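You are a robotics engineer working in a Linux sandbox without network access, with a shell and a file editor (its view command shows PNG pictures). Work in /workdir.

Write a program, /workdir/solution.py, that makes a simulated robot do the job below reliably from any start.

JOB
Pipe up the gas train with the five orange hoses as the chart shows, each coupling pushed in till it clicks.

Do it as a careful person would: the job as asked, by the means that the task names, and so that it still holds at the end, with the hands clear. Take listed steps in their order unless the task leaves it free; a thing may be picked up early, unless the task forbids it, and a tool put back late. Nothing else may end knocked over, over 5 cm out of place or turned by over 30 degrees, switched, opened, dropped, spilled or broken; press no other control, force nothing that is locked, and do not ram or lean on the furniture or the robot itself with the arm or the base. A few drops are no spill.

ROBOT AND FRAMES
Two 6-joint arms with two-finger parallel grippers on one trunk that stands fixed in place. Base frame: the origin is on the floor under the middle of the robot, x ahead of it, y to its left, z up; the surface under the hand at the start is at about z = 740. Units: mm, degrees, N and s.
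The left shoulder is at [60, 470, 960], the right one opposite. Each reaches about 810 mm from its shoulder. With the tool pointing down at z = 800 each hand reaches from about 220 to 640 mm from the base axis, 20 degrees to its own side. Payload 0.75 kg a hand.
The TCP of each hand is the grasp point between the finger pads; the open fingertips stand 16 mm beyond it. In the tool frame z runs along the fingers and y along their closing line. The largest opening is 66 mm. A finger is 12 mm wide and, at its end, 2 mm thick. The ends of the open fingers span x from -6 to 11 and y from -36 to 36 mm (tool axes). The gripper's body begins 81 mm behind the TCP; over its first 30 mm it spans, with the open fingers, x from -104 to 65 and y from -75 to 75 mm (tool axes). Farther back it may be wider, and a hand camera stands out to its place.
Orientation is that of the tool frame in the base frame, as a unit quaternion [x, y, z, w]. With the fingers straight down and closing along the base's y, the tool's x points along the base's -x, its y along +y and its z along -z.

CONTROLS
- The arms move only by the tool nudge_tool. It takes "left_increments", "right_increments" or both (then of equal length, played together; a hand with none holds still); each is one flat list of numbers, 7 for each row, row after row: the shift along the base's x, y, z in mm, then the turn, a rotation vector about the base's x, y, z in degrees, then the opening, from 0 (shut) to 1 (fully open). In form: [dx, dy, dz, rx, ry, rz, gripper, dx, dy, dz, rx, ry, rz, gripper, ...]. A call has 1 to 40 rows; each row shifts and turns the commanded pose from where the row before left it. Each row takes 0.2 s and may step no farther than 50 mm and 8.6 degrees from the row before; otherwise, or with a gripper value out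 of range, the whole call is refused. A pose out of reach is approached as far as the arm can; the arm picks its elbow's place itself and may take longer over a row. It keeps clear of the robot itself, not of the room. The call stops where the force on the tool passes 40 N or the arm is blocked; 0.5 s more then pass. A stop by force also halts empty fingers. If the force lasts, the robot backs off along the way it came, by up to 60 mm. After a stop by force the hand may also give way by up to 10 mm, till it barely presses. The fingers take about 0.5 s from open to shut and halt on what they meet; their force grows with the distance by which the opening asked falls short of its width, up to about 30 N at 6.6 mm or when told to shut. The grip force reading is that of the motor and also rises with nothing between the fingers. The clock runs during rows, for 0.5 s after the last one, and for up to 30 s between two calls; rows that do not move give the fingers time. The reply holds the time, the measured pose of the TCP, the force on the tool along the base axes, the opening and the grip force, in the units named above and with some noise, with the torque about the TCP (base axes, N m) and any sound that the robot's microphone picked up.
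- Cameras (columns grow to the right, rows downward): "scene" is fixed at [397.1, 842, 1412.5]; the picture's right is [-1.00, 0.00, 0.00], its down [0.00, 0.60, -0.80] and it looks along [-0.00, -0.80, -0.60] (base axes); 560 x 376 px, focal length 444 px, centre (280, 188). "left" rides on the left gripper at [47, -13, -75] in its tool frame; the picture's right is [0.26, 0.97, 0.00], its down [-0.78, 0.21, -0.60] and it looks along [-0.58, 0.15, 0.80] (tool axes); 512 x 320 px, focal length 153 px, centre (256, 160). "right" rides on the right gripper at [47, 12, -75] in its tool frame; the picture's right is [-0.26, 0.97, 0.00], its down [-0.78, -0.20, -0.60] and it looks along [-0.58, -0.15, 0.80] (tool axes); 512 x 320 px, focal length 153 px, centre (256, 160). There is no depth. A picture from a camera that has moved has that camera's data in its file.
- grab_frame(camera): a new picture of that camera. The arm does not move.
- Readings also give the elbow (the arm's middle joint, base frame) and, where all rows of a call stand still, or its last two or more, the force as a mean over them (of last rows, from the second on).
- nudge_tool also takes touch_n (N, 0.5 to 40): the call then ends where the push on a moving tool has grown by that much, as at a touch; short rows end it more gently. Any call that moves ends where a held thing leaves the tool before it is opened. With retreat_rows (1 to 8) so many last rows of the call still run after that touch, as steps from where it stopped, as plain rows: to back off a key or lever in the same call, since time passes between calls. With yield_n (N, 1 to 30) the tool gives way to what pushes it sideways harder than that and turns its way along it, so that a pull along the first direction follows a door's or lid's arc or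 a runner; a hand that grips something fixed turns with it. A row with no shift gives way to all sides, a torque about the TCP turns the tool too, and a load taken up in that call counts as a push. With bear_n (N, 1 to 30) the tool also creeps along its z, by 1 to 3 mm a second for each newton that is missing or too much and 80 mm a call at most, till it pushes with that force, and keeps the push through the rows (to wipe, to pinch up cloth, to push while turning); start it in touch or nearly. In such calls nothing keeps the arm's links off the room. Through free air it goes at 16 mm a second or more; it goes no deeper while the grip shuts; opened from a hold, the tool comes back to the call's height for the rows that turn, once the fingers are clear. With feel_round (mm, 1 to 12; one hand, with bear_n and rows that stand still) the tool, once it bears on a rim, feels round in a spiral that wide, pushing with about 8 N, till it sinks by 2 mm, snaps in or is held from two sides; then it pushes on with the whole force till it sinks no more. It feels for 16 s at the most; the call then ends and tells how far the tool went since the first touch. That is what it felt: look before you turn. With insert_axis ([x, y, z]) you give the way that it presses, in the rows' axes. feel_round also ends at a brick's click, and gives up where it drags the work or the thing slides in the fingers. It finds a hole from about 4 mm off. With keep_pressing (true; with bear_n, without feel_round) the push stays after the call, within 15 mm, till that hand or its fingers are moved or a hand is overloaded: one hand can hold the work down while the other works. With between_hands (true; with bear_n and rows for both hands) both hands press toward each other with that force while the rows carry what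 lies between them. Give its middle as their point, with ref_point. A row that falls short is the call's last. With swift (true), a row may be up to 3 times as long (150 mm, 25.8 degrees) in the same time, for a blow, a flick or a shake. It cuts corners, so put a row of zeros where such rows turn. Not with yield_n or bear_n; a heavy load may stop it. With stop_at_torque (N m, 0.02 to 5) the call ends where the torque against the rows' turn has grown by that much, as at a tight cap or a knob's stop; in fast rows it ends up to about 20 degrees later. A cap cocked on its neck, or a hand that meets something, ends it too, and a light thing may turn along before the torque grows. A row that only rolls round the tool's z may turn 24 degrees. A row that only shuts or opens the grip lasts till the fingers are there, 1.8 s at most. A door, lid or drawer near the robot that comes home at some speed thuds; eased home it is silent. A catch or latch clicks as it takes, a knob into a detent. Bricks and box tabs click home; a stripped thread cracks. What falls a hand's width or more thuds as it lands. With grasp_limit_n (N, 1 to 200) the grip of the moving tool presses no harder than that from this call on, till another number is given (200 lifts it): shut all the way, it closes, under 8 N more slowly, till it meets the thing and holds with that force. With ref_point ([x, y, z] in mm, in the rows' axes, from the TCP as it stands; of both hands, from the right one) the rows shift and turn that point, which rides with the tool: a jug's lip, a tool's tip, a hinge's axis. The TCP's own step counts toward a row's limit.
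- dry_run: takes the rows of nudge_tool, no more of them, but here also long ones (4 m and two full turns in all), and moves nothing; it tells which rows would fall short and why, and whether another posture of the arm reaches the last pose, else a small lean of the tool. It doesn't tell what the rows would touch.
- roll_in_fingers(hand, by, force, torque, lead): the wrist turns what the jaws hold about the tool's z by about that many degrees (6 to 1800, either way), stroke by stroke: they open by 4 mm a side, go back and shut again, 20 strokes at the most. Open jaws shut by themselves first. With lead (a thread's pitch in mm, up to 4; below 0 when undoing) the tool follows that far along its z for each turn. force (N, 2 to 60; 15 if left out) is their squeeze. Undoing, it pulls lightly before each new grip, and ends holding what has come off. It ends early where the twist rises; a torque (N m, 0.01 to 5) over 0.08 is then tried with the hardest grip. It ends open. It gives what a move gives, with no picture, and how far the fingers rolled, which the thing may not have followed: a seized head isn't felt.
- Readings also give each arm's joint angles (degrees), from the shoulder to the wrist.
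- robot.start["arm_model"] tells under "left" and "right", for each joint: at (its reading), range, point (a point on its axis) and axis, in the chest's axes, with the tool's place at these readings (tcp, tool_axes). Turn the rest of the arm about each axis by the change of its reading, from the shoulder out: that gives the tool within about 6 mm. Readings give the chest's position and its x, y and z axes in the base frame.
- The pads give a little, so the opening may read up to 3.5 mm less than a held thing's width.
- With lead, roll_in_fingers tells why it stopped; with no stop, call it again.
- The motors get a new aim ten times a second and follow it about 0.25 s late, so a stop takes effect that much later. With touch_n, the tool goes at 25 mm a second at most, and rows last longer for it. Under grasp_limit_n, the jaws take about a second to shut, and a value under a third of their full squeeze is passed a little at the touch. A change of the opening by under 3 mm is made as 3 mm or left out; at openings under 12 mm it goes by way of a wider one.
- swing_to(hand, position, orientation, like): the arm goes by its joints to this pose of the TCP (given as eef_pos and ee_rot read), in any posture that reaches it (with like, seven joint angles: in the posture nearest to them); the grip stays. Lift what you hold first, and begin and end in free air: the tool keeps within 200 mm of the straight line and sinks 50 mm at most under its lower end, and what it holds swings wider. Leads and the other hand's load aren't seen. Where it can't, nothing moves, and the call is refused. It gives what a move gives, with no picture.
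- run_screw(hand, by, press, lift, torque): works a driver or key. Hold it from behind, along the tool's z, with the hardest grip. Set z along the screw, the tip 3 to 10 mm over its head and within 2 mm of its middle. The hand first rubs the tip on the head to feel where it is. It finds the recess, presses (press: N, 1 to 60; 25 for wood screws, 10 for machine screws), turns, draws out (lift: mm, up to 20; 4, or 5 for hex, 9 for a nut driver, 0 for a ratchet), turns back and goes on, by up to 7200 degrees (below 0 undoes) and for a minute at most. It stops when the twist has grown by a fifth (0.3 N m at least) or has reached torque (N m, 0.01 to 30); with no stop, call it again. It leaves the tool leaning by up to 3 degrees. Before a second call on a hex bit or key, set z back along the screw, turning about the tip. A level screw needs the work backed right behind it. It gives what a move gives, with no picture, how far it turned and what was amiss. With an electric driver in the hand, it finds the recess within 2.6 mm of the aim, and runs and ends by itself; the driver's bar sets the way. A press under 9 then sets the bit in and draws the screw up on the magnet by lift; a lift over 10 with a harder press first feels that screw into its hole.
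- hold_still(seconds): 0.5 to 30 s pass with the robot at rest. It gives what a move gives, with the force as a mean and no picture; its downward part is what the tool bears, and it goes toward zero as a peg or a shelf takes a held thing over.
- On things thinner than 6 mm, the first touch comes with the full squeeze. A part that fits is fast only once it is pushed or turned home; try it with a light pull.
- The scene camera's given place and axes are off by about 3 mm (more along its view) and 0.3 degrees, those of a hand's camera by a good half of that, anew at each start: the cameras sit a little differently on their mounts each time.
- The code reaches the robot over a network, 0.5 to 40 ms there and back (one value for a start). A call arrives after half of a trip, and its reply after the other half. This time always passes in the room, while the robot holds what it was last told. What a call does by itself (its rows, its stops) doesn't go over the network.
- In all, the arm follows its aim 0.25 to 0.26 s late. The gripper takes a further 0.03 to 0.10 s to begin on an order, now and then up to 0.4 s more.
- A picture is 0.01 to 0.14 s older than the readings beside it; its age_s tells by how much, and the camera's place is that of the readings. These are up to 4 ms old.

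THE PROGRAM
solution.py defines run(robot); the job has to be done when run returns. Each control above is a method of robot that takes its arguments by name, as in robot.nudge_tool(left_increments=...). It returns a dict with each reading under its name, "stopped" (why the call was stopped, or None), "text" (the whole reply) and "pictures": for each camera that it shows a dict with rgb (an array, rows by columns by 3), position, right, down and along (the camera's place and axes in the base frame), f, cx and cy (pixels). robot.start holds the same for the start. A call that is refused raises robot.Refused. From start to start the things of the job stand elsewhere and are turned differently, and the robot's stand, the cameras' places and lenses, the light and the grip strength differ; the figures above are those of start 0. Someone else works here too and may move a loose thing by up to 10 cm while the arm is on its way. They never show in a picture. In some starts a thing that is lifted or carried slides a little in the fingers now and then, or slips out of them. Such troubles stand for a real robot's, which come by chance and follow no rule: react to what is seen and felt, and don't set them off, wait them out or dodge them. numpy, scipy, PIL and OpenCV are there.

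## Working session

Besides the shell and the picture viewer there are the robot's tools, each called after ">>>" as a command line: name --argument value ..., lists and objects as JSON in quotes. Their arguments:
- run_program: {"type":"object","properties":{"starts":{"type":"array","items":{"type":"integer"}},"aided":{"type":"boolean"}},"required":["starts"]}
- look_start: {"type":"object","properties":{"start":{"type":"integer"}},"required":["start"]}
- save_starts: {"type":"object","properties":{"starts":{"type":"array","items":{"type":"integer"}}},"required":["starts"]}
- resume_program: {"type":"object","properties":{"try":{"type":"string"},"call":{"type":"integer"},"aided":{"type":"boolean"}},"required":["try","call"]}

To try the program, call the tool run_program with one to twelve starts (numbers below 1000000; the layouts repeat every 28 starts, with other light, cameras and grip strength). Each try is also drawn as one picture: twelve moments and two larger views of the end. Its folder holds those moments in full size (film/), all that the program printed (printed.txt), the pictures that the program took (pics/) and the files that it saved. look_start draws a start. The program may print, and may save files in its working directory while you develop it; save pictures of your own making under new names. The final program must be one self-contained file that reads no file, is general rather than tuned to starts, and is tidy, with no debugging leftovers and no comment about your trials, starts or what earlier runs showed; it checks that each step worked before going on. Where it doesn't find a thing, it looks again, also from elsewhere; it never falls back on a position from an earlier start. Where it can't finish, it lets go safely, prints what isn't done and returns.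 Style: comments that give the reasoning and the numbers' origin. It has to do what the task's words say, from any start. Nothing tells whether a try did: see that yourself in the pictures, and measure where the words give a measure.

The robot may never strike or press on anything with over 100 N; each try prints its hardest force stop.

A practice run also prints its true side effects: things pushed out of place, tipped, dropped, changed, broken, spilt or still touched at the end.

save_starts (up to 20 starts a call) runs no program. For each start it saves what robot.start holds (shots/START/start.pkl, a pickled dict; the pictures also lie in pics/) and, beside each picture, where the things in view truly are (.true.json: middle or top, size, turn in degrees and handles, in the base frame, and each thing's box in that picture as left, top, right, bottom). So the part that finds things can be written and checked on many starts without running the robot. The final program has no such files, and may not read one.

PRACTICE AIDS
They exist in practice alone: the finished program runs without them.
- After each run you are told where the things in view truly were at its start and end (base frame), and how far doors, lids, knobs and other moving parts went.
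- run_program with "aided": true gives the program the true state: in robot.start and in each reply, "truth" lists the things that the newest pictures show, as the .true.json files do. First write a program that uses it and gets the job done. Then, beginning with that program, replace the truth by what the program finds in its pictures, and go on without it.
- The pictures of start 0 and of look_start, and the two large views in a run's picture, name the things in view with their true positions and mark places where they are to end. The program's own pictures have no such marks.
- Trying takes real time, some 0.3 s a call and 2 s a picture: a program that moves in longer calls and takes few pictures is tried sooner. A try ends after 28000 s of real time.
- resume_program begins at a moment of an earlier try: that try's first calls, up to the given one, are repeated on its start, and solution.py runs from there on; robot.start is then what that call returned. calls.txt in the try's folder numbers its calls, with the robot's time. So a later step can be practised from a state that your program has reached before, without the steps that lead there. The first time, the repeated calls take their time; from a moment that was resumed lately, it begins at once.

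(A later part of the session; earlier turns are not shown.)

```bash
cd /workdir && ls runs | tail -15 && cat runs/032_start18161/out.txt | cut -c1-220 | tail -80
```

```text
031_start7062
031_start8071
031_start9080
032_start11098
032_start13116
032_start14125
032_start15134
032_start16143
032_start17152
032_start18161
032_start19170
032_start20179
032_start21188
032_start22197
032_start7062
[432]    refind 0.73 [1.03, 1.0] [ 0.3 -0.5  1.4] [ 0. -1. -0.] [ 0. -1. -0.]
[432]       true pick [236.0, 58.0, 747.0] seen-true [1.1 1.8 0. ] tilt true 90 seen 90
[435]    refind 0.72 [1.05, 0.99] [-0.2  0.6  0.5] [ 0. -1. -0.] [ 0. -1. -0.]
[435]       true pick [236.0, 58.0, 747.0] seen-true [0.9 2.4 0. ] tilt true 90 seen 90
[439]    closed 0.0 [ 8.1 -7.7 17.7] slant 83.3
[439] Looking again: the nut is not between the fingers
[450] found [(0.84, [([223.0, 57.0, 747.0], 0.85, 2.0), ([219.0, 423.0, 747.0], 0.81, 0.0)])]
[450] MOVE DRYER IN  left cost 8.3 [218.6 422.9 746.8] [-0.1  1.  -0.1] -138 [-23.1  18.8 142.2   5.8  42.7  62.2]
[453]    refind 0.76 [1.2, 1.14] [-0.8 -3.   0.4] [-0.1  1.  -0. ] [-0.1  1.  -0.1]
[453]       true pick [222.0, 419.0, 747.0] seen-true [-4.2  0.9  0. ] tilt true 90 seen 90
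[455]    refind 0.77 [1.23, 1.17] [-0.1 -0.2  0.2] [-0.1  1.  -0. ] [-0.1  1.  -0. ]
[455]       true pick [222.0, 419.0, 747.0] seen-true [-4.3  0.6  0. ] tilt true 90 seen 90
[459]    refind 0.77 [1.25, 1.19] [-0.1  0.   0.2] [-0.1  1.  -0. ] [-0.1  1.  -0. ]
[459]       true pick [222.0, 419.0, 747.0] seen-true [-4.4  0.6  0. ] tilt true 90 seen 90
[462]    refind 0.77 [1.21, 1.15] [0.  0.1 0.1] [-0.1  1.  -0. ] [-0.1  1.  -0. ]
[462]       true pick [222.0, 419.0, 747.0] seen-true [-4.4  0.7  0. ] tilt true 90 seen 90
[466]    closed 0.0 [-5.3  8.2 27.1] slant 70.8
[466] Looking again: the nut is not between the fingers
[477] found [(0.72, [([219.0, 422.0, 747.0], 0.82, 2.4)]), (0.46, [([572.0, -88.0, 796.0], 0.4, 18.2)]), (0.58, [([556.0, 36.0, 816.0], 0.31, 16.9)])]
[477] MOVE WASHER OUT  left cost 11.2 [218.5 422.5 746.6] [-0.1  1.  -0.1] -138 [-31.5  23.1 138.5  13.9  49.5  48.6]
[480]    refind 0.76 [1.22, 1.16] [-0.9 -3.   0.1] [-0.1  1.  -0. ] [-0.1  1.  -0.1]
[480]       true pick [222.0, 419.0, 747.0] seen-true [-4.4  0.4  0. ] tilt true 90 seen 90
[482]    refind 0.77 [1.26, 1.2] [-0.1 -0.2 -0.1] [-0.1  1.  -0. ] [-0.1  1.  -0. ]
[482]       true pick [222.0, 419.0, 747.0] seen-true [-4.5  0.2  0. ] tilt true 90 seen 90
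[486]    refind 0.77 [1.26, 1.2] [-0.2  0.  -0.2] [-0.1  1.  -0. ] [-0.1  1.  -0. ]
[486]       true pick [222.0, 419.0, 747.0] seen-true [-4.7  0.3  0. ] tilt true 90 seen 90
[489]    refind 0.77 [1.25, 1.18] [-0. -0. -0.] [-0.1  1.  -0. ] [-0.1  1.  -0. ]
[489]       true pick [222.0, 419.0, 747.0] seen-true [-4.7  0.3  0. ] tilt true 90 seen 90
[493]    closed 0.0 [-7.8  5.5 26.4] slant 58.9
[493] Looking again: the nut is not between the fingers
[504] found [(0.77, [([219.0, 422.0, 747.0], 0.82, 4.0)])]
[504] MOVE WASHER OUT  left cost 12.5 [218.5 422.  746.9] [-0.1  1.  -0.1] -138 [-27.6  27.4 133.    8.8  56.9  59.5]
[507]    refind 0.77 [1.18, 1.1] [-1.  -2.2 -0.2] [-0.1  1.  -0. ] [-0.1  1.  -0.1]
[507]       true pick [222.0, 419.0, 747.0] seen-true [-4.5  0.8  0. ] tilt true 90 seen 90
[509]    refind 0.77 [1.16, 1.1] [-0.  -0.6 -0. ] [-0.1  1.  -0. ] [-0.1  1.  -0. ]
[509]       true pick [222.0, 419.0, 747.0] seen-true [-4.5  0.3  0. ] tilt true 90 seen 90
[512]    refind 0.77 [1.14, 1.08] [0.1 0.2 0. ] [-0.1  1.  -0. ] [-0.1  1.  -0. ]
[512]       true pick [222.0, 419.0, 747.0] seen-true [-4.4  0.5  0. ] tilt true 90 seen 90
[515]    refind 0.77 [1.13, 1.07] [-0.  -0.1  0.1] [-0.1  1.  -0. ] [-0.1  1.  -0. ]
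[515]       true pick [222.0, 419.0, 747.0] seen-true [-4.5  0.3  0. ] tilt true 90 seen 90
[519]    closed 0.0 [-6.4 10.  26.8] slant 59.4
[519] Looking again: the nut is not between the fingers
[530] found [(0.77, [([218.0, 422.0, 747.0], 0.83, 6.0)]), (0.78, [([576.0, -90.0, 792.0], 0.42, 13.7)])]
[530] MOVE WASHER OUT  left cost 14.6 [218.3 422.4 746.9] [-0.   1.  -0.1] -138 [-29.   27.8 133.   10.2  57.2  59. ]
[533]    refind 0.76 [1.11, 1.04] [-0.8 -2.9  0. ] [-0.  1. -0.] [-0.   1.  -0.1]
[533]       true pick [222.0, 419.0, 747.0] seen-true [-4.5  0.5  0. ] tilt true 90 seen 90
[535]    refind 0.77 [1.15, 1.08] [ 0.1 -0.3 -0.1] [-0.1  1.  -0. ] [-0.  1. -0.]
[535]       true pick [222.0, 419.0, 747.0] seen-true [-4.4  0.2  0. ] tilt true 90 seen 90
[539]    refind 0.77 [1.12, 1.06] [-0.1  0.4 -0.1] [-0.1  1.  -0. ] [-0.1  1.  -0. ]
[539]       true pick [222.0, 419.0, 747.0] seen-true [-4.5  0.6  0. ] tilt true 90 seen 90
[542]    refind 0.77 [1.15, 1.08] [ 0.  -0.1 -0. ] [-0.1  1.  -0. ] [-0.1  1.  -0. ]
[542]       true pick [222.0, 419.0, 747.0] seen-true [-4.4  0.5  0. ] tilt true 90 seen 90
[546]    closed 0.0 [-5.9  9.7 26.1] slant 59.2
[546] Looking again: the nut is not between the fingers
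[557] found [(0.84, [([219.0, 422.0, 747.0], 0.83, 8.0)])]
[557] MOVE WASHER OUT  left cost 16.5 [218.6 422.2 747. ] [-0.  1. -0.] -138 [-31.2  29.1 132.   12.   58.8  56.3]
[560]    refind 0.77 [1.1, 1.04] [-1.5 -2.4 -0.7] [-0.  1. -0.] [-0.  1. -0.]
[560]       true pick [222.0, 419.0, 747.0] seen-true [-4.9  0.8  0. ] tilt true 90 seen 90
[562]    refind 0.77 [1.15, 1.09] [ 0.6 -0.2  0. ] [-0.1  1.   0. ] [-0.  1. -0.]
[562]       true pick [222.0, 419.0, 747.0] seen-true [-4.4  0.6  0. ] tilt true 90 seen 90
[565]    refind 0.77 [1.2, 1.14] [-0.2 -0.1 -0. ] [-0.1  1.  -0. ] [-0.1  1.   0. ]
[565]       true pick [222.0, 419.0, 747.0] seen-true [-4.6  0.5  0. ] tilt true 90 seen 90
[568]    refind 0.77 [1.15, 1.09] [-0.1 -0.1 -0.2] [-0.1  1.  -0. ] [-0.1  1.  -0. ]
[568]       true pick [222.0, 419.0, 747.0] seen-true [-4.7  0.5  0. ] tilt true 90 seen 90
[573]    closed 0.0 [-6.1  8.5 26.7] slant 59.2
[573] Looking again: the nut is not between the fingers
[584] found [(0.82, [([219.0, 423.0, 747.0], 0.81, 10.0)]), (0.52, [([571.0, -70.0, 795.0], 0.32, 17.7)])]
[584] MOVE WASHER OUT  left cost 18.1 [218.5 422.5 746.7] [-0.1  1.  -0.1] -138 [-31.5  22.7 138.9  14.   48.9  49.5]
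[587]    refind 0.76 [1.25, 1.19] [-1.2 -3.1  0. ] [-0.1  1.   0. ] [-0.1  1.  -0.1]
[587]       true pick [222.0, 419.0, 747.0] seen-true [-4.7  0.4  0. ] tilt true 90 seen 90
[589]    refind 0.77 [1.25, 1.19] [-0.2 -0.  -0.2] [-0.1  1.   0. ] [-0.1  1.   0. ]
[589]       true pick [222.0, 419.0, 747.0] seen-true [-4.9  0.4  0. ] tilt true 90 seen 90
[593]    refind 0.77 [1.25, 1.19] [ 0.3 -0.2  0.1] [-0.1  1.  -0. ] [-0.1  1.   0. ]
[593]       true pick [222.0, 419.0, 747.0] seen-true [-4.6  0.2  0. ] tilt true 90 seen 90
[596]    refind 0.77 [1.27, 1.22] [ 0.   0.3 -0.1] [-0.1  1.  -0. ] [-0.1  1.  -0. ]
[596]       true pick [222.0, 419.0, 747.0] seen-true [-4.5  0.5  0. ] tilt true 90 seen 90
[600]    closed 0.0 [-8.9  7.8 25.9] slant 58.7
[600] Looking again: the nut is not between the fingers
[603] Not done: WASHER OUT
[603] Not done: DRYER IN
```

```bash
cd /workdir && wc -l src/*.py && cat src/h_job.py
```

```text
   147 src/a_kin.py
   392 src/b_see.py
   410 src/c_find.py
   173 src/d_arm.py
   335 src/e_plan.py
   127 src/f_job.py
   311 src/g_plug.py
   195 src/h_job.py
  2090 total


# ---------------------------------------------------------------- the job

class Job(Fitter):
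    """Decides what comes next. A hose is finished before another is begun, so that there is never
    a doubt which loose coupling belongs to it."""

    def __init__(self, robot):
        super().__init__(robot)
        self.failed_at = []  # where couplings lay when a move with them went wrong

    def on_bench(self, points):
        """Where a loose coupling can be: not on the stand, the chart or a socket."""
        x, y, z = np.moveaxis(self.room.local(points), -1, 0)
        seated = (abs(x) < 55) & (z > SOCKET_TOP - 45)
        return (points[..., 0] > PLATFORM_EDGE) & (x < CHART_GAP) & (abs(y) < 620) & (z < 900) & ~seated

    def survey(self, again):
        """Views of the table from above, two by each hand; after a setback, from other places."""
        views, shift = [], self.room.random.uniform(-50, 50, 3) * [.6, 1, .6] * again
        for side in sorted(self.arms, key=lambda side: side != self.arm.side):
            s = OUTWARD[side]
            stations = [([330, s * 170, 1050] + shift, 0, 0), ([370, s * 200, 1040] + shift, 0, 18)]
            views += self.looks_from(stations, [side])
        return views

    def first_end(self, pairs):
        """Find the loose hoses and choose the move that begins the next one."""
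        views = self.survey(self.setbacks > 0)
        hoses = find_hoses(views, self.on_bench)
        for hose in hoses:
            for c in hose.ends:
                c.trouble = (awkwardness(c, hose, hoses, views, self.calibration.rack()[0][0] - TABLE_DEPTH)
                             + 2 * sum(norm(c.centre - at) < 20 for at in self.failed_at))
        print("found", [(round(h.quality, 2), [(c.centre.round().tolist(), round(c.score, 2), round(float(c.trouble), 1)) for c in h.ends]) for h in hoses]) #D
        planner = Planner(self.room, self.setbacks)
        move = self.clear_rack(planner, hoses, pairs) if self.setbacks < 4 else Move()
        if move.grasp is None:
            move = planner.begin(hoses, pairs)
        if move.grasp is None:
            raise Trouble("no loose coupling is seen within reach")
        return move

    def astride(self, hose, coupling):
        """Where the hose runs across the rack from this coupling in front of it, or None. A hose that
        the rack hides too much to be followed is taken to run on straight for most of its length."""
        curve = hose.curve if coupling is hose.ends[0] else hose.curve[::-1]
        if hose.quality < .75:
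            curve = coupling.centre - np.outer(np.linspace(0, .6 * SPAN, 40), level(coupling.axis))
        x, y, _ = self.room.local(curve).T
        k = np.argmax(x > 0)
        in_front = coupling.centre[2] < TABLE + 50 and x[0] < -PLATE_HALF[0] - TIP
        return curve[k] if in_front and x[k] > 0 and abs(y[k]) < PLATE_HALF[1] else None

    def clear_rack(self, planner, hoses, pairs):
        """If a hose lies across the rack, it has to come off before finished ones fence it in; and
        before that, whatever lies on its near end has to go to ports well away from it."""
        for hose, c in ((hose, c) for hose in hoses for c in hose.ends):
            place = self.astride(hose, c)
            if place is not None:
                lengths = np.arange(0, SPAN, 4)
                on_top = [other for other in hoses if other is not hose and other.quality > .65
                          and norm((stretch(other.curve, lengths)[0] - c.centre)[:, :2], axis=1).min() < 45]
                away = [(a, b) for a, b in pairs if abs((self.room.port(a) + self.room.port(b)) / 2 - place)[1] > 160]
                print("astride", c.centre, place, len(on_top), away) #D
                return planner.begin(on_top, away) if on_top and away else planner.pull_off(c, place)
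        return Move()

    def free_end(self, anchor, port):
        """Follow the hose that hangs from anchor to its loose end, and choose how to take that."""
        room, top = self.room, self.room.port(anchor)
        middle = room.hose[len(room.hose) // 2] if len(room.hose) else top
        x, y, t = top[0], middle[1], np.sign(middle[1] - top[1] + .1)
        shift = room.random.uniform(-40, 40, 3) * (self.setbacks > 0)
        before = [([x - 230, y - t * 150, 960], t * 40, 40), ([x - 240, y, 1040], 0, 38),
                  ([x - 230, y + t * 100, 1000], -t * 25, 40)]
        above = [([x - 170, y + t * 220, 1060], -t * 50, 25), ([x - 130, y, 1130], 0, 10),
                 ([x - 170, y - t * 260, 1060], t * 50, 25)]
        views = []
        for stations in (before, above):
            views += self.looks_from([(place + shift, *angles) for place, *angles in stations]) + [self.scene()]
            room.hose, guess, quality = trace(views, Coupling(top + UP * NUT_HALF, -UP), hanging=True)
            print("traced q %.2f" % quality, len(views), guess.centre, guess.axis, "dist %.0f az %.0f" % (norm((guess.centre - top)[:2]), azimuth_of(guess.centre - top) / DEG)) #D
            note("traced", curve=room.hose, count=len(views), top=top) #D
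            near = self.close_up(guess.centre)
            end = confirmed(guess, near)
            self.truth("end", end or guess) #D
            # A free end stands on its tip. One that lies flat is held down by other hoses, or is one of theirs.
            if end is not None and (end.axis[2] < -.5 or self.setbacks >= 3):
                break
            views, end = views + near, None
        planner = Planner(room, self.setbacks)
        move = Move() if end is None else planner.last_move(end, anchor, port)
        if move.grasp is None and quality > .65:
            move = planner.draw_out(anchor, port)
        if move.grasp is None:
            self.doubted = port if norm(guess.centre - room.port(port)) < 80 else None
            raise Trouble("the hose's loose end is not seen within reach")
        return move

    def left_in(self, port):
        """Look for a coupling that has stayed in this port. If it is upright it only needs a push;
        if it is askew, this returns the move that takes it and sets it in afresh."""
        top = self.room.port(port)
        views = self.close_up(top + UP * 18)
        c = surest(find_couplings(views, lambda points: norm(points - top - UP * 25, axis=-1) < 22))
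        self.doubted = None
        print("left in", port, c and (c.centre - top, c.axis, c.score)) #D
        if c is None or norm((c.tip - top)[:2]) > 12:
            return None
        move = Planner(self.room, self.setbacks).move(c, port)
        if c.axis[2] > -np.cos(10 * DEG) and move.grasp is not None:
            self.doubted = port  # it may well stay there, if this grasp fails
            return move
        self.room.plugged.add(port)
        return None

    def step(self, pairs):
        """Plug in one more coupling, or bring one to where that can be done."""
        room = self.room
        begun = [sorted(pair, key=lambda port: port not in room.plugged) for pair in pairs if room.plugged & set(pair)]
        anchor, port = begun[0] if begun else (None, None)
        if self.doubted:
            move = self.left_in(self.doubted)
            if move is None:
                return
        elif begun:
            move = self.free_end(anchor, port)
        else:
            room.hose = room.hose[:0]
            move = self.first_end(pairs)
        print("MOVE", move.port, "bare" * move.bare, move.grasp.side, "cost %.1f" % move.cost, move.coupling.centre, move.coupling.axis, move.trail and round(move.trail / DEG), move.grasp.q / DEG) #D
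        self.failed_at.append(move.coupling.centre)
        if move.port is None:
            self.relay(move)
            self.setbacks += 1  # so that a hose is not passed to and fro for ever
            if anchor:
                top = room.port(anchor)
                room.hose = hanging(top, azimuth_of(forward(move.rest.side, move.rest.q)[0] - top))[0]
        else:
            self.plug(move, anchor)
            self.setbacks = 0
            if move.trail is not None:
                room.hose = hanging(room.port(move.port), move.trail)[0]
        self.failed_at.pop()

    def inspect(self):
        """Look along the rack; a coupling that does not show flush is no longer taken to be home."""
        origin, axes = self.calibration.rack()
        views = self.looks_from([(origin + axes @ [-150, y, 915], -np.sign(origin[1] + y) * 10, 60)
                                 for y in np.array([260, 130, 0, -130, -260]) * OUTWARD[self.arm.side]])
        for port in PORTS:
            top = self.room.port(port)
            near = sorted((view for view in views if view.pinned and view.sees(top + UP * 30)),
                          key=lambda view: norm(view.eye - top))
            gap = standing(near[:2], top) if near else None
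            print("INSPECT", port, gap) #D
            if gap is None or gap > FLUSH:
                self.home.discard(port)

    def pipe_up(self):
        """Go on till all couplings are seen to be home, or till eight attempts in a row bring none home."""
        self.calibrate()
        inspected = False
        while self.setbacks < 8:
            pairs = [pair for pair in PAIRS if not self.room.plugged >= set(pair)]
            try:
                if self.room.plugged - self.home:
                    self.seat(min(self.room.plugged - self.home))
                elif pairs:
                    self.step(pairs)
                    inspected = False
                elif inspected:
                    return
                else:
                    self.inspect()
                    inspected = True
            except (Trouble, self.robot.Refused) as trouble:
                print("Looking again:", trouble)
                self.setbacks += 1
                self.put_down()


def run(robot):
    """Do the job, and take the hands clear whether it is done or not."""
    job = Job(robot)
    for task in (job.pipe_up, job.park):
        try:
            task()
        except (Trouble, robot.Refused) as trouble:
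            print("Stopped:", trouble)
    for port in PORTS:
        if port not in job.home:
            print("Not done:", port)
```

```bash
cd /workdir && cat src/g_plug.py
```

```text
# ---------------------------------------------------------------- one coupling

FLUSH = 1.8  # a nut that is home reads within 1.1 mm of its socket's ring


class Fitter(Body):
    """Takes a coupling, carries it to a socket and pushes it home."""

    def __init__(self, robot):
        super().__init__(robot)
        self.held = None  # the coupling in tool axes, as last seen in free air
        self.rest_at = None  # joint angles at which it can be set down
        self.latched, self.home = set(), set()  # the ports that have clicked, and those also seen to be flush
        self.doubted = None  # a port in which a mishap may have left a coupling
        self.setbacks = 0  # since the last coupling went home

    def pick(self, coupling, grasp):
        """Take the coupling, looking again on the way: it may have been moved."""
        arm, held = self.use(grasp.side), grasp.held
        tcp, tool = forward(arm.side, grasp.q)
        self.travel(line(arm.side, grasp.q, tcp - tool[:, 2] * BACK_OFF)[-1], grip=AJAR, rest=2)
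        for back, radius in ((12, 24), (0, 8), (0, 6), (0, 6)):
            view = self.look()
            self.calibration.place(view)
            seen = refind(coupling, view, radius)
            if seen is None and back:
                raise Trouble("the coupling is not where it was")
            coupling = (seen or coupling).laid()  # close up, the fingers' shadow may hide it
            self.truth("pick", coupling) #D
            tool = holding(held, coupling.centre, coupling.axis, tool[:, 1])[1]
            if norm(arm.at(held.centre) - coupling.centre) < 2:
                break
            if not arm.move(coupling.centre - tool[:, 2] * back, tool, held.centre, None if back else 1.5, pace=20.):
                raise Trouble("the hand was stopped while reaching")
            if not back and norm(arm.force) > RESISTED:  # pushing on would not help
                break
        if coupling.centre[2] < TABLE + NUT_FLAT + .1:  # let the table set the depth: it may be 3 mm lower than thought
            arm.move(arm.pose()[0] - UP * 3, pace=20., learn=0)
        held = coupling.within(*arm.pose())
        arm.fingers(0.)
        # The pads bring the nut into their middle plane.
        self.held = Coupling(held.centre * [1, 0, 1], unit(held.axis * [1, 0, 1]), held.frame[:, 1])
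        self.rest_at = arm.q
        print("   closed", arm.width, held.centre, "slant %.1f" % (np.arctan2(held.axis[0], held.axis[2]) / DEG)) #D
        self.check_grip()
        if arm.width < 12 and self.setbacks < 3:  # a full grip reads 12.4 mm at least
            raise Trouble("the fingers have only the nut's edge")
        self.room.hose = self.room.hose[:0]

    def pinch(self, grasp):
        """Take a hanging hose itself, well into the fingers."""
        arm = self.use(grasp.side)
        tcp, tool = forward(arm.side, grasp.q)
        self.travel(line(arm.side, grasp.q, tcp - tool[:, 2] * BACK_OFF)[-1], grip=AJAR)
        if not (arm.move(tcp + tool[:, 2] * 6, tool, within=3, pace=20.) and arm.fingers(0.)
                and 2 < arm.width < NUT_WIDTHS[0]):
            raise Trouble("the hose is not between the fingers")
        self.held, self.room.hose = grasp.held, self.room.hose[:0]

    def check_grip(self):
        """The opening tells whether the nut is still there."""
        if not NUT_WIDTHS[0] < self.arm.width < NUT_WIDTHS[1]:
            raise Trouble("the nut is not between the fingers")

    def see_held(self, view, free=True):
        """The coupling in tool axes as the view shows it; it may have slid or swung between the pads.
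        Near the socket its edges run into the ring's, so there only a plain change is believed."""
        self.check_grip()
        pose, held = self.calibration.tool_pose(view), self.held
        tries = []
        for slide, swing in ((0, 0), (5, 0), (-5, 0), (0, 14), (0, -14), (10, 0), (-10, 0)):
            guess = Coupling(held.centre + held.axis * slide, about(1, swing * DEG) @ held.axis, held.frame[:, 1])
            tries.append(guess.moved(*pose).fit([view], 2.5, 4, 6))
            tries[-1].score -= .03 * bool(slide or swing)
        seen = surest(tries).fit_any_roll([view], 2, 4, 3)
        sight = about(2, azimuth_of(seen.centre - view.eye))
        unchanged = held.moved(*pose).fit([view], (.2, .6, .5), (1.5, .5, .5), 3, sight)
        if free or seen.score > unchanged.score + .08:
            self.held = seen.within(*pose)
        else:
            seen = unchanged
        self.truth("held", seen) #D
        found = seen.within(*pose); print("   held", seen is unchanged, "%.2f" % seen.score, [round(c.score, 2) for c in tries], found.centre, "slant %.1f side %.1f" % (np.arctan2(found.axis[0], found.axis[2]) / DEG, found.axis[1] / DEG)) #D
        note("held", centre=seen.centre, frame=seen.frame) #D
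        if seen.score < .3:
            raise Trouble("the coupling does not show in the hand")
        return seen.within(*pose)

    def carry(self, port, trail=None, anchor=None):
        """Bring the held coupling upright over the port. trail is the azimuth in which the hose
        should hang, anchor the port that holds its other end."""
        arm, room, tcp = self.arm, self.room, self.arm.pose()[0]
        back = -self.calibration.rack()[1][:, 0]
        if not arm.move(tcp + UP * (40 if anchor else 70) + back * np.clip(room.local(tcp)[0] + 130, 0, 40), pace=25.):
            raise Trouble("the hose is caught")
        held = self.see_held(self.look())
        q = best_seat(seats(room, arm.side, held, port), arm.q, trail)[1]
        if q is None:
            raise Trouble("the port cannot be reached with this grip")
        top, tool = room.port(port), forward(arm.side, q)[1]
        before = line(arm.side, q, top + UP * 32 + back * 65, point=held.tip)[-1]
        print("   seat az %.0f" % (azimuth_of(tool[:, 2]) / DEG), q / DEG, "from", arm.q / DEG) #D

        def strain(paths):
            """A cost for going high, or farther from the anchor than the hose allows with ease."""
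            tcp = forward(arm.side, paths)[0]
            tight = np.maximum(norm(tcp - room.port(anchor) - UP * 35, axis=-1) - 270, 0) if anchor else 0
            return 3 * (tight + np.maximum(tcp[..., 2] - 1000, 0)).sum(-1)

        if trail is not None:
            # Held high and leaning, the coupling lets its hose fall over to that side.
            lean = turn(np.cross(UP, heading(trail)) * 26 * DEG)
            leaning = line(arm.side, before, top + UP * 70 + back * 100, lean @ tool, held.tip)[-1]
            self.travel(leaning, held, strain, pace=25., rest=3)
            self.check_grip()
        self.travel(before, held, strain, pace=25., rest=2)
        held = self.see_held(self.look())
        if not arm.move(top + UP * 12, self.upright(held), held.tip, pace=15.):
            raise Trouble("the hand was stopped near the port")

    def upright(self, held):
        """The tool axes, near the present ones, at which the held coupling points straight down."""
        tool = self.arm.pose()[1]
        return turn(np.cross(tool @ held.axis, -UP)) @ tool

    def line_up(self, port):
        """Steer the stem to 3 mm over the socket, seeing both in one picture. Returns the coupling in
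        tool axes, and where the arm's readings put its tip when that is in the socket's mouth."""
        arm = self.arm
        for _ in range(6):
            view = self.look()
            tcp, tool = self.calibration.tool_pose(view)
            held = self.see_held(view, free=(tcp + tool @ self.held.tip)[2] > self.room.port(port)[2] + 7)
            miss = tcp + tool @ held.tip - self.room.port(port)
            mouth, tilt = arm.at(held.tip) - miss, norm((tool @ held.axis)[:2])
            az = azimuth_of(tool[:, 2]); print("   sight", view.pinned, np.round(view.fit, 2), "miss", miss @ about(2, az), "tilt", (tool @ held.axis @ about(2, az))[:2] / DEG, "fk-seen", arm.pose()[0] - tcp) #D
            if view.pinned and norm(miss[:2]) < 2 and 1 < miss[2] < 6 and tilt < 3 * DEG:
                return held, mouth
            if not arm.poise(mouth + UP * 3, self.upright(held), held.tip):
                break
        raise Trouble("the stem could not be lined up")

    def enter(self, port):
        """Set the stem down on the likeliest spots till it sinks in; returns the coupling in tool axes,
        the socket's mouth and the tool's axes. The camera looks nearly level, so its aim is good to
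        0.6 mm across the line of sight but only to 1.5 mm along it. That is mostly an unseen tilt,
        which the hand makes up for at each spot."""
        arm, spots = self.arm, np.mgrid[-7:7.1:.25, -3:3.1:.25, 0:1].reshape(3, -1).T
        chance = np.exp(-.5 * ((spots / [1.7, .7, 1])**2).sum(1))
        catches = np.exp(-(norm(spots[:, None] - spots, axis=2) / 1.3)**4)  # the rounded tip finds its way
        for _ in range(5):
            held, mouth = self.line_up(port)
            frame = about(2, azimuth_of(mouth - arm.at(self.calibration.mount(arm.side)[0])))
            upright, arm.heard = self.upright(held), ""
            for _ in range(4):
                offset = spots[(catches @ chance).argmax()]
                spot, tool = mouth + frame @ offset, turn(-frame[:, 1] * .7 * offset[0] / TIP) @ upright
                if not arm.poise(spot + UP * 2.5, tool, held.tip):
                    break
                poised, goal = (arm.at(held.tip) - mouth) @ frame, spot - UP
                # Only a push straight down will do: with any load from the side, friction locks the stem.
                for force, depth in ((3, 1.2), (5, 1.8), (8, 4.5)):
                    arm.lower(goal, tool, held.tip, force)
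                    self.check_grip()
                    goal = arm.at(held.tip)
                    print("   spot", force, offset[:2], "poised", poised, "landed", (goal - mouth) @ frame, arm.force @ frame) #D
                    if mouth[2] - goal[2] > 4.5:
                        return held, mouth, tool
                    if mouth[2] - goal[2] < depth:
                        break
                chance *= 1 - .8 * catches[norm((spots - (poised + offset) / 2)[:, :2], axis=1).argmin()]
                arm.move(goal * [1, 1, 0] + UP * (mouth[2] + 3), tool, held.tip, pace=6., learn=0)
                if force == 8:  # that may have swung the coupling between the pads
                    break
            arm.move(mouth + UP * 12, upright, held.tip, pace=10.)
        raise Trouble("the socket's bore was not found")

    def push(self, point, tool, forces, lowest, sway=False):
        """Push a point of the tool down, harder step by step, till the latch clicks. A coupling that
        leans by 5 degrees may jam; with sway, the hand then levers it to and fro under the load."""
        arm, start, ahead = self.arm, self.arm.at(point), level(tool[:, 2])

        def gives(force, aside=0):
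            arm.lower(np.r_[(start + ahead * aside)[:2], arm.at(point)[2]], tool, point, force)
            frame = about(2, azimuth_of(ahead)); print("   push %.0f %.0f" % (force, aside), (arm.at(point) - start) @ frame, arm.force @ frame, arm.heard) #D
            return arm.clicked or arm.stopped or arm.at(point)[2] < lowest

        for force in forces:
            if gives(force):
                break
            if sway and (norm(arm.force) > 33 or force == forces[-1]):  # at 40 N a call is stopped
                any(gives(force - 2, way * aside) for way in (1, -1) for aside in range(2, 15, 2)
                    if way * (arm.at(point) - start) @ ahead < 3 and norm(arm.force) < 38)
                break
        arm.lower(arm.at(point), arm.pose()[1], point, pace=15., rest=1)

    def push_from_behind(self, port, gap, view):
        """Shut on the sleeve and push on the nut's rear face, which takes no friction. False if the
        fingers did not get there."""
        arm, tool = self.arm, self.arm.pose()[1]
        rear = self.room.port(port) + UP * 2 * NUT_HALF + arm.pose()[0] - self.calibration.tool_pose(view)[0]
        goal = rear + UP * (gap + 3) + level(tool[:, 2]) * 3.5
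        pushed = (arm.move(goal + UP * 2, tool, CORNER, pace=15.) and arm.poise(goal, tool, CORNER)
                  and arm.fingers(0.) and 4 < arm.width < NUT_WIDTHS[0])
        print("   behind", gap, arm.width) #D
        if pushed:
            tip = CORNER + (rear - UP * (NUT_HALF + TIP - gap) - goal) @ tool
            self.push(tip, tool, np.arange(9, 32, 2.), arm.at(tip)[2] - gap - 7, sway=gap > .7)
        self.let_go()
        return pushed

    def let_go(self):
        """Open and draw back from a socket, level so as to leave the coupling alone."""
        arm = self.arm
        arm.fingers(LOOSE)
        self.held = None
        tcp, tool = arm.pose()
        arm.move(tcp - level(tool[:, 2]) * 35 + UP * 6, pace=15.)

    def step_back(self):
        """Leave the rack's front, so that the arm is free to travel."""
        tcp, tool = self.arm.pose()
        self.arm.move(tcp - level(tool[:, 2]) * 30 - self.calibration.rack()[1][:, 0] * 30 + UP * 15, pace=25.)

    def face(self, port):
        """Bring an empty hand before a port, from a side chosen partly by chance."""
        options = [(cost + self.room.random.uniform(0, 1.5), side, q) for side in self.arms
                   for cost, q, _ in zip(*seats(self.room, side, in_hand(62 * DEG, False), port))]
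        if not options:
            raise Trouble("the port cannot be reached")
        _, side, q = min(options, key=lambda option: option[0])
        arm, (tcp, tool) = self.use(side), forward(side, q)
        self.travel(line(side, q, tcp - level(tool[:, 2]) * 65 - self.calibration.rack()[1][:, 0] * 30)[-1], grip=LOOSE)
        arm.go(line(side, q, tcp - level(tool[:, 2]) * 40 - UP * 10)[-1:], pace=20.)
        arm.heard = ""

    def seat(self, port, facing=False):
        """See to it that the coupling in this port is home: it has clicked and is flush, or it has
        stayed flush under two firm pushes. Short of its latch it stands 1 to 7 mm proud."""
        top, missed, pushes = self.room.port(port), 0, 0
        for _ in range(6):
            if not facing:
                self.face(port)
            view = self.look()
            gap = standing([view], top)
            if gap is not None and (gap > FLUSH or not (self.arm.clicked or port in self.latched)):
                self.arm.heard = ""
                self.latched.discard(port)
                pushes += self.push_from_behind(port, gap, view)
                gap = standing([self.look()], top)
            self.truth("seat", Coupling(top + UP * NUT_HALF, -UP)) #D
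            self.step_back()
            if self.arm.clicked:
                self.latched.add(port)
            if self.arm.clicked if gap is None else gap <= FLUSH and (port in self.latched or pushes > 1):
                print("SEATED", port, self.arm.clicked, gap and round(gap, 1), _) #D
                self.home.add(port)
                self.doubted = None
                return
            facing, missed = False, missed + (gap is None)
            if missed == 2:
                self.room.plugged.discard(port)
                self.latched.discard(port)
                self.doubted = port
                raise Trouble("the coupling does not stand in its socket")
        raise Trouble("the coupling does not latch")

    def plug(self, move, anchor=None):
        """One coupling's whole way, from where it lies till it is home."""
        self.pick(move.coupling, move.grasp)
        self.carry(move.port, move.trail, anchor)
        self.doubted = move.port
        held, mouth, tool = self.enter(move.port)
        # The pads' friction carries a good half of their squeeze; home is 13 mm in.
        self.push(held.tip, tool, np.linspace(.24, .48, 4) * self.arm.squeeze, mouth[2] - 16)
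        self.room.plugged.add(move.port)
        facing = self.arm.width > NUT_WIDTHS[0]  # else the fingers have slid off, and the hand is elsewhere
        self.let_go()
        self.seat(move.port, facing)

    def relay(self, move):
        """Set a coupling down where the other hand, or another grip, can take it on."""
        if move.bare:
            self.pinch(move.grasp)
        else:
            self.pick(move.coupling, move.grasp)
        if move.height:
            tcp = forward(self.arm.side, move.rest.q)[0]
            self.arm.move(self.arm.pose()[0] + UP * move.height / 2, pace=25.)
            self.travel(line(self.arm.side, move.rest.q, tcp + UP * move.height)[-1], self.held, pace=25.)
        self.rest_at = move.rest.q
        self.put_down()

    def put_down(self):
        """Set down what is still held, open and draw back."""
        arm = self.arm
        if self.held is not None and arm.width > 2 and norm(arm.pose()[0] - forward(arm.side, self.rest_at)[0]) > 15:
            tcp, tool = forward(arm.side, self.rest_at)
            arm.move(arm.pose()[0] + UP * 25, pace=15.)
            try:
                self.travel(line(arm.side, self.rest_at, tcp + UP * 45)[-1], self.held, pace=25.)
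                arm.move(tcp + UP * 4, tool, pace=15., touch_n=14)
            except Trouble as trouble:
                print("Letting go here:", trouble)
        self.held = None
        if arm.grip < 1:
            arm.fingers(AJAR)
            tcp, tool = arm.pose()
            arm.move(tcp - tool[:, 2] * BACK_OFF + UP * 10, pace=20.)
```

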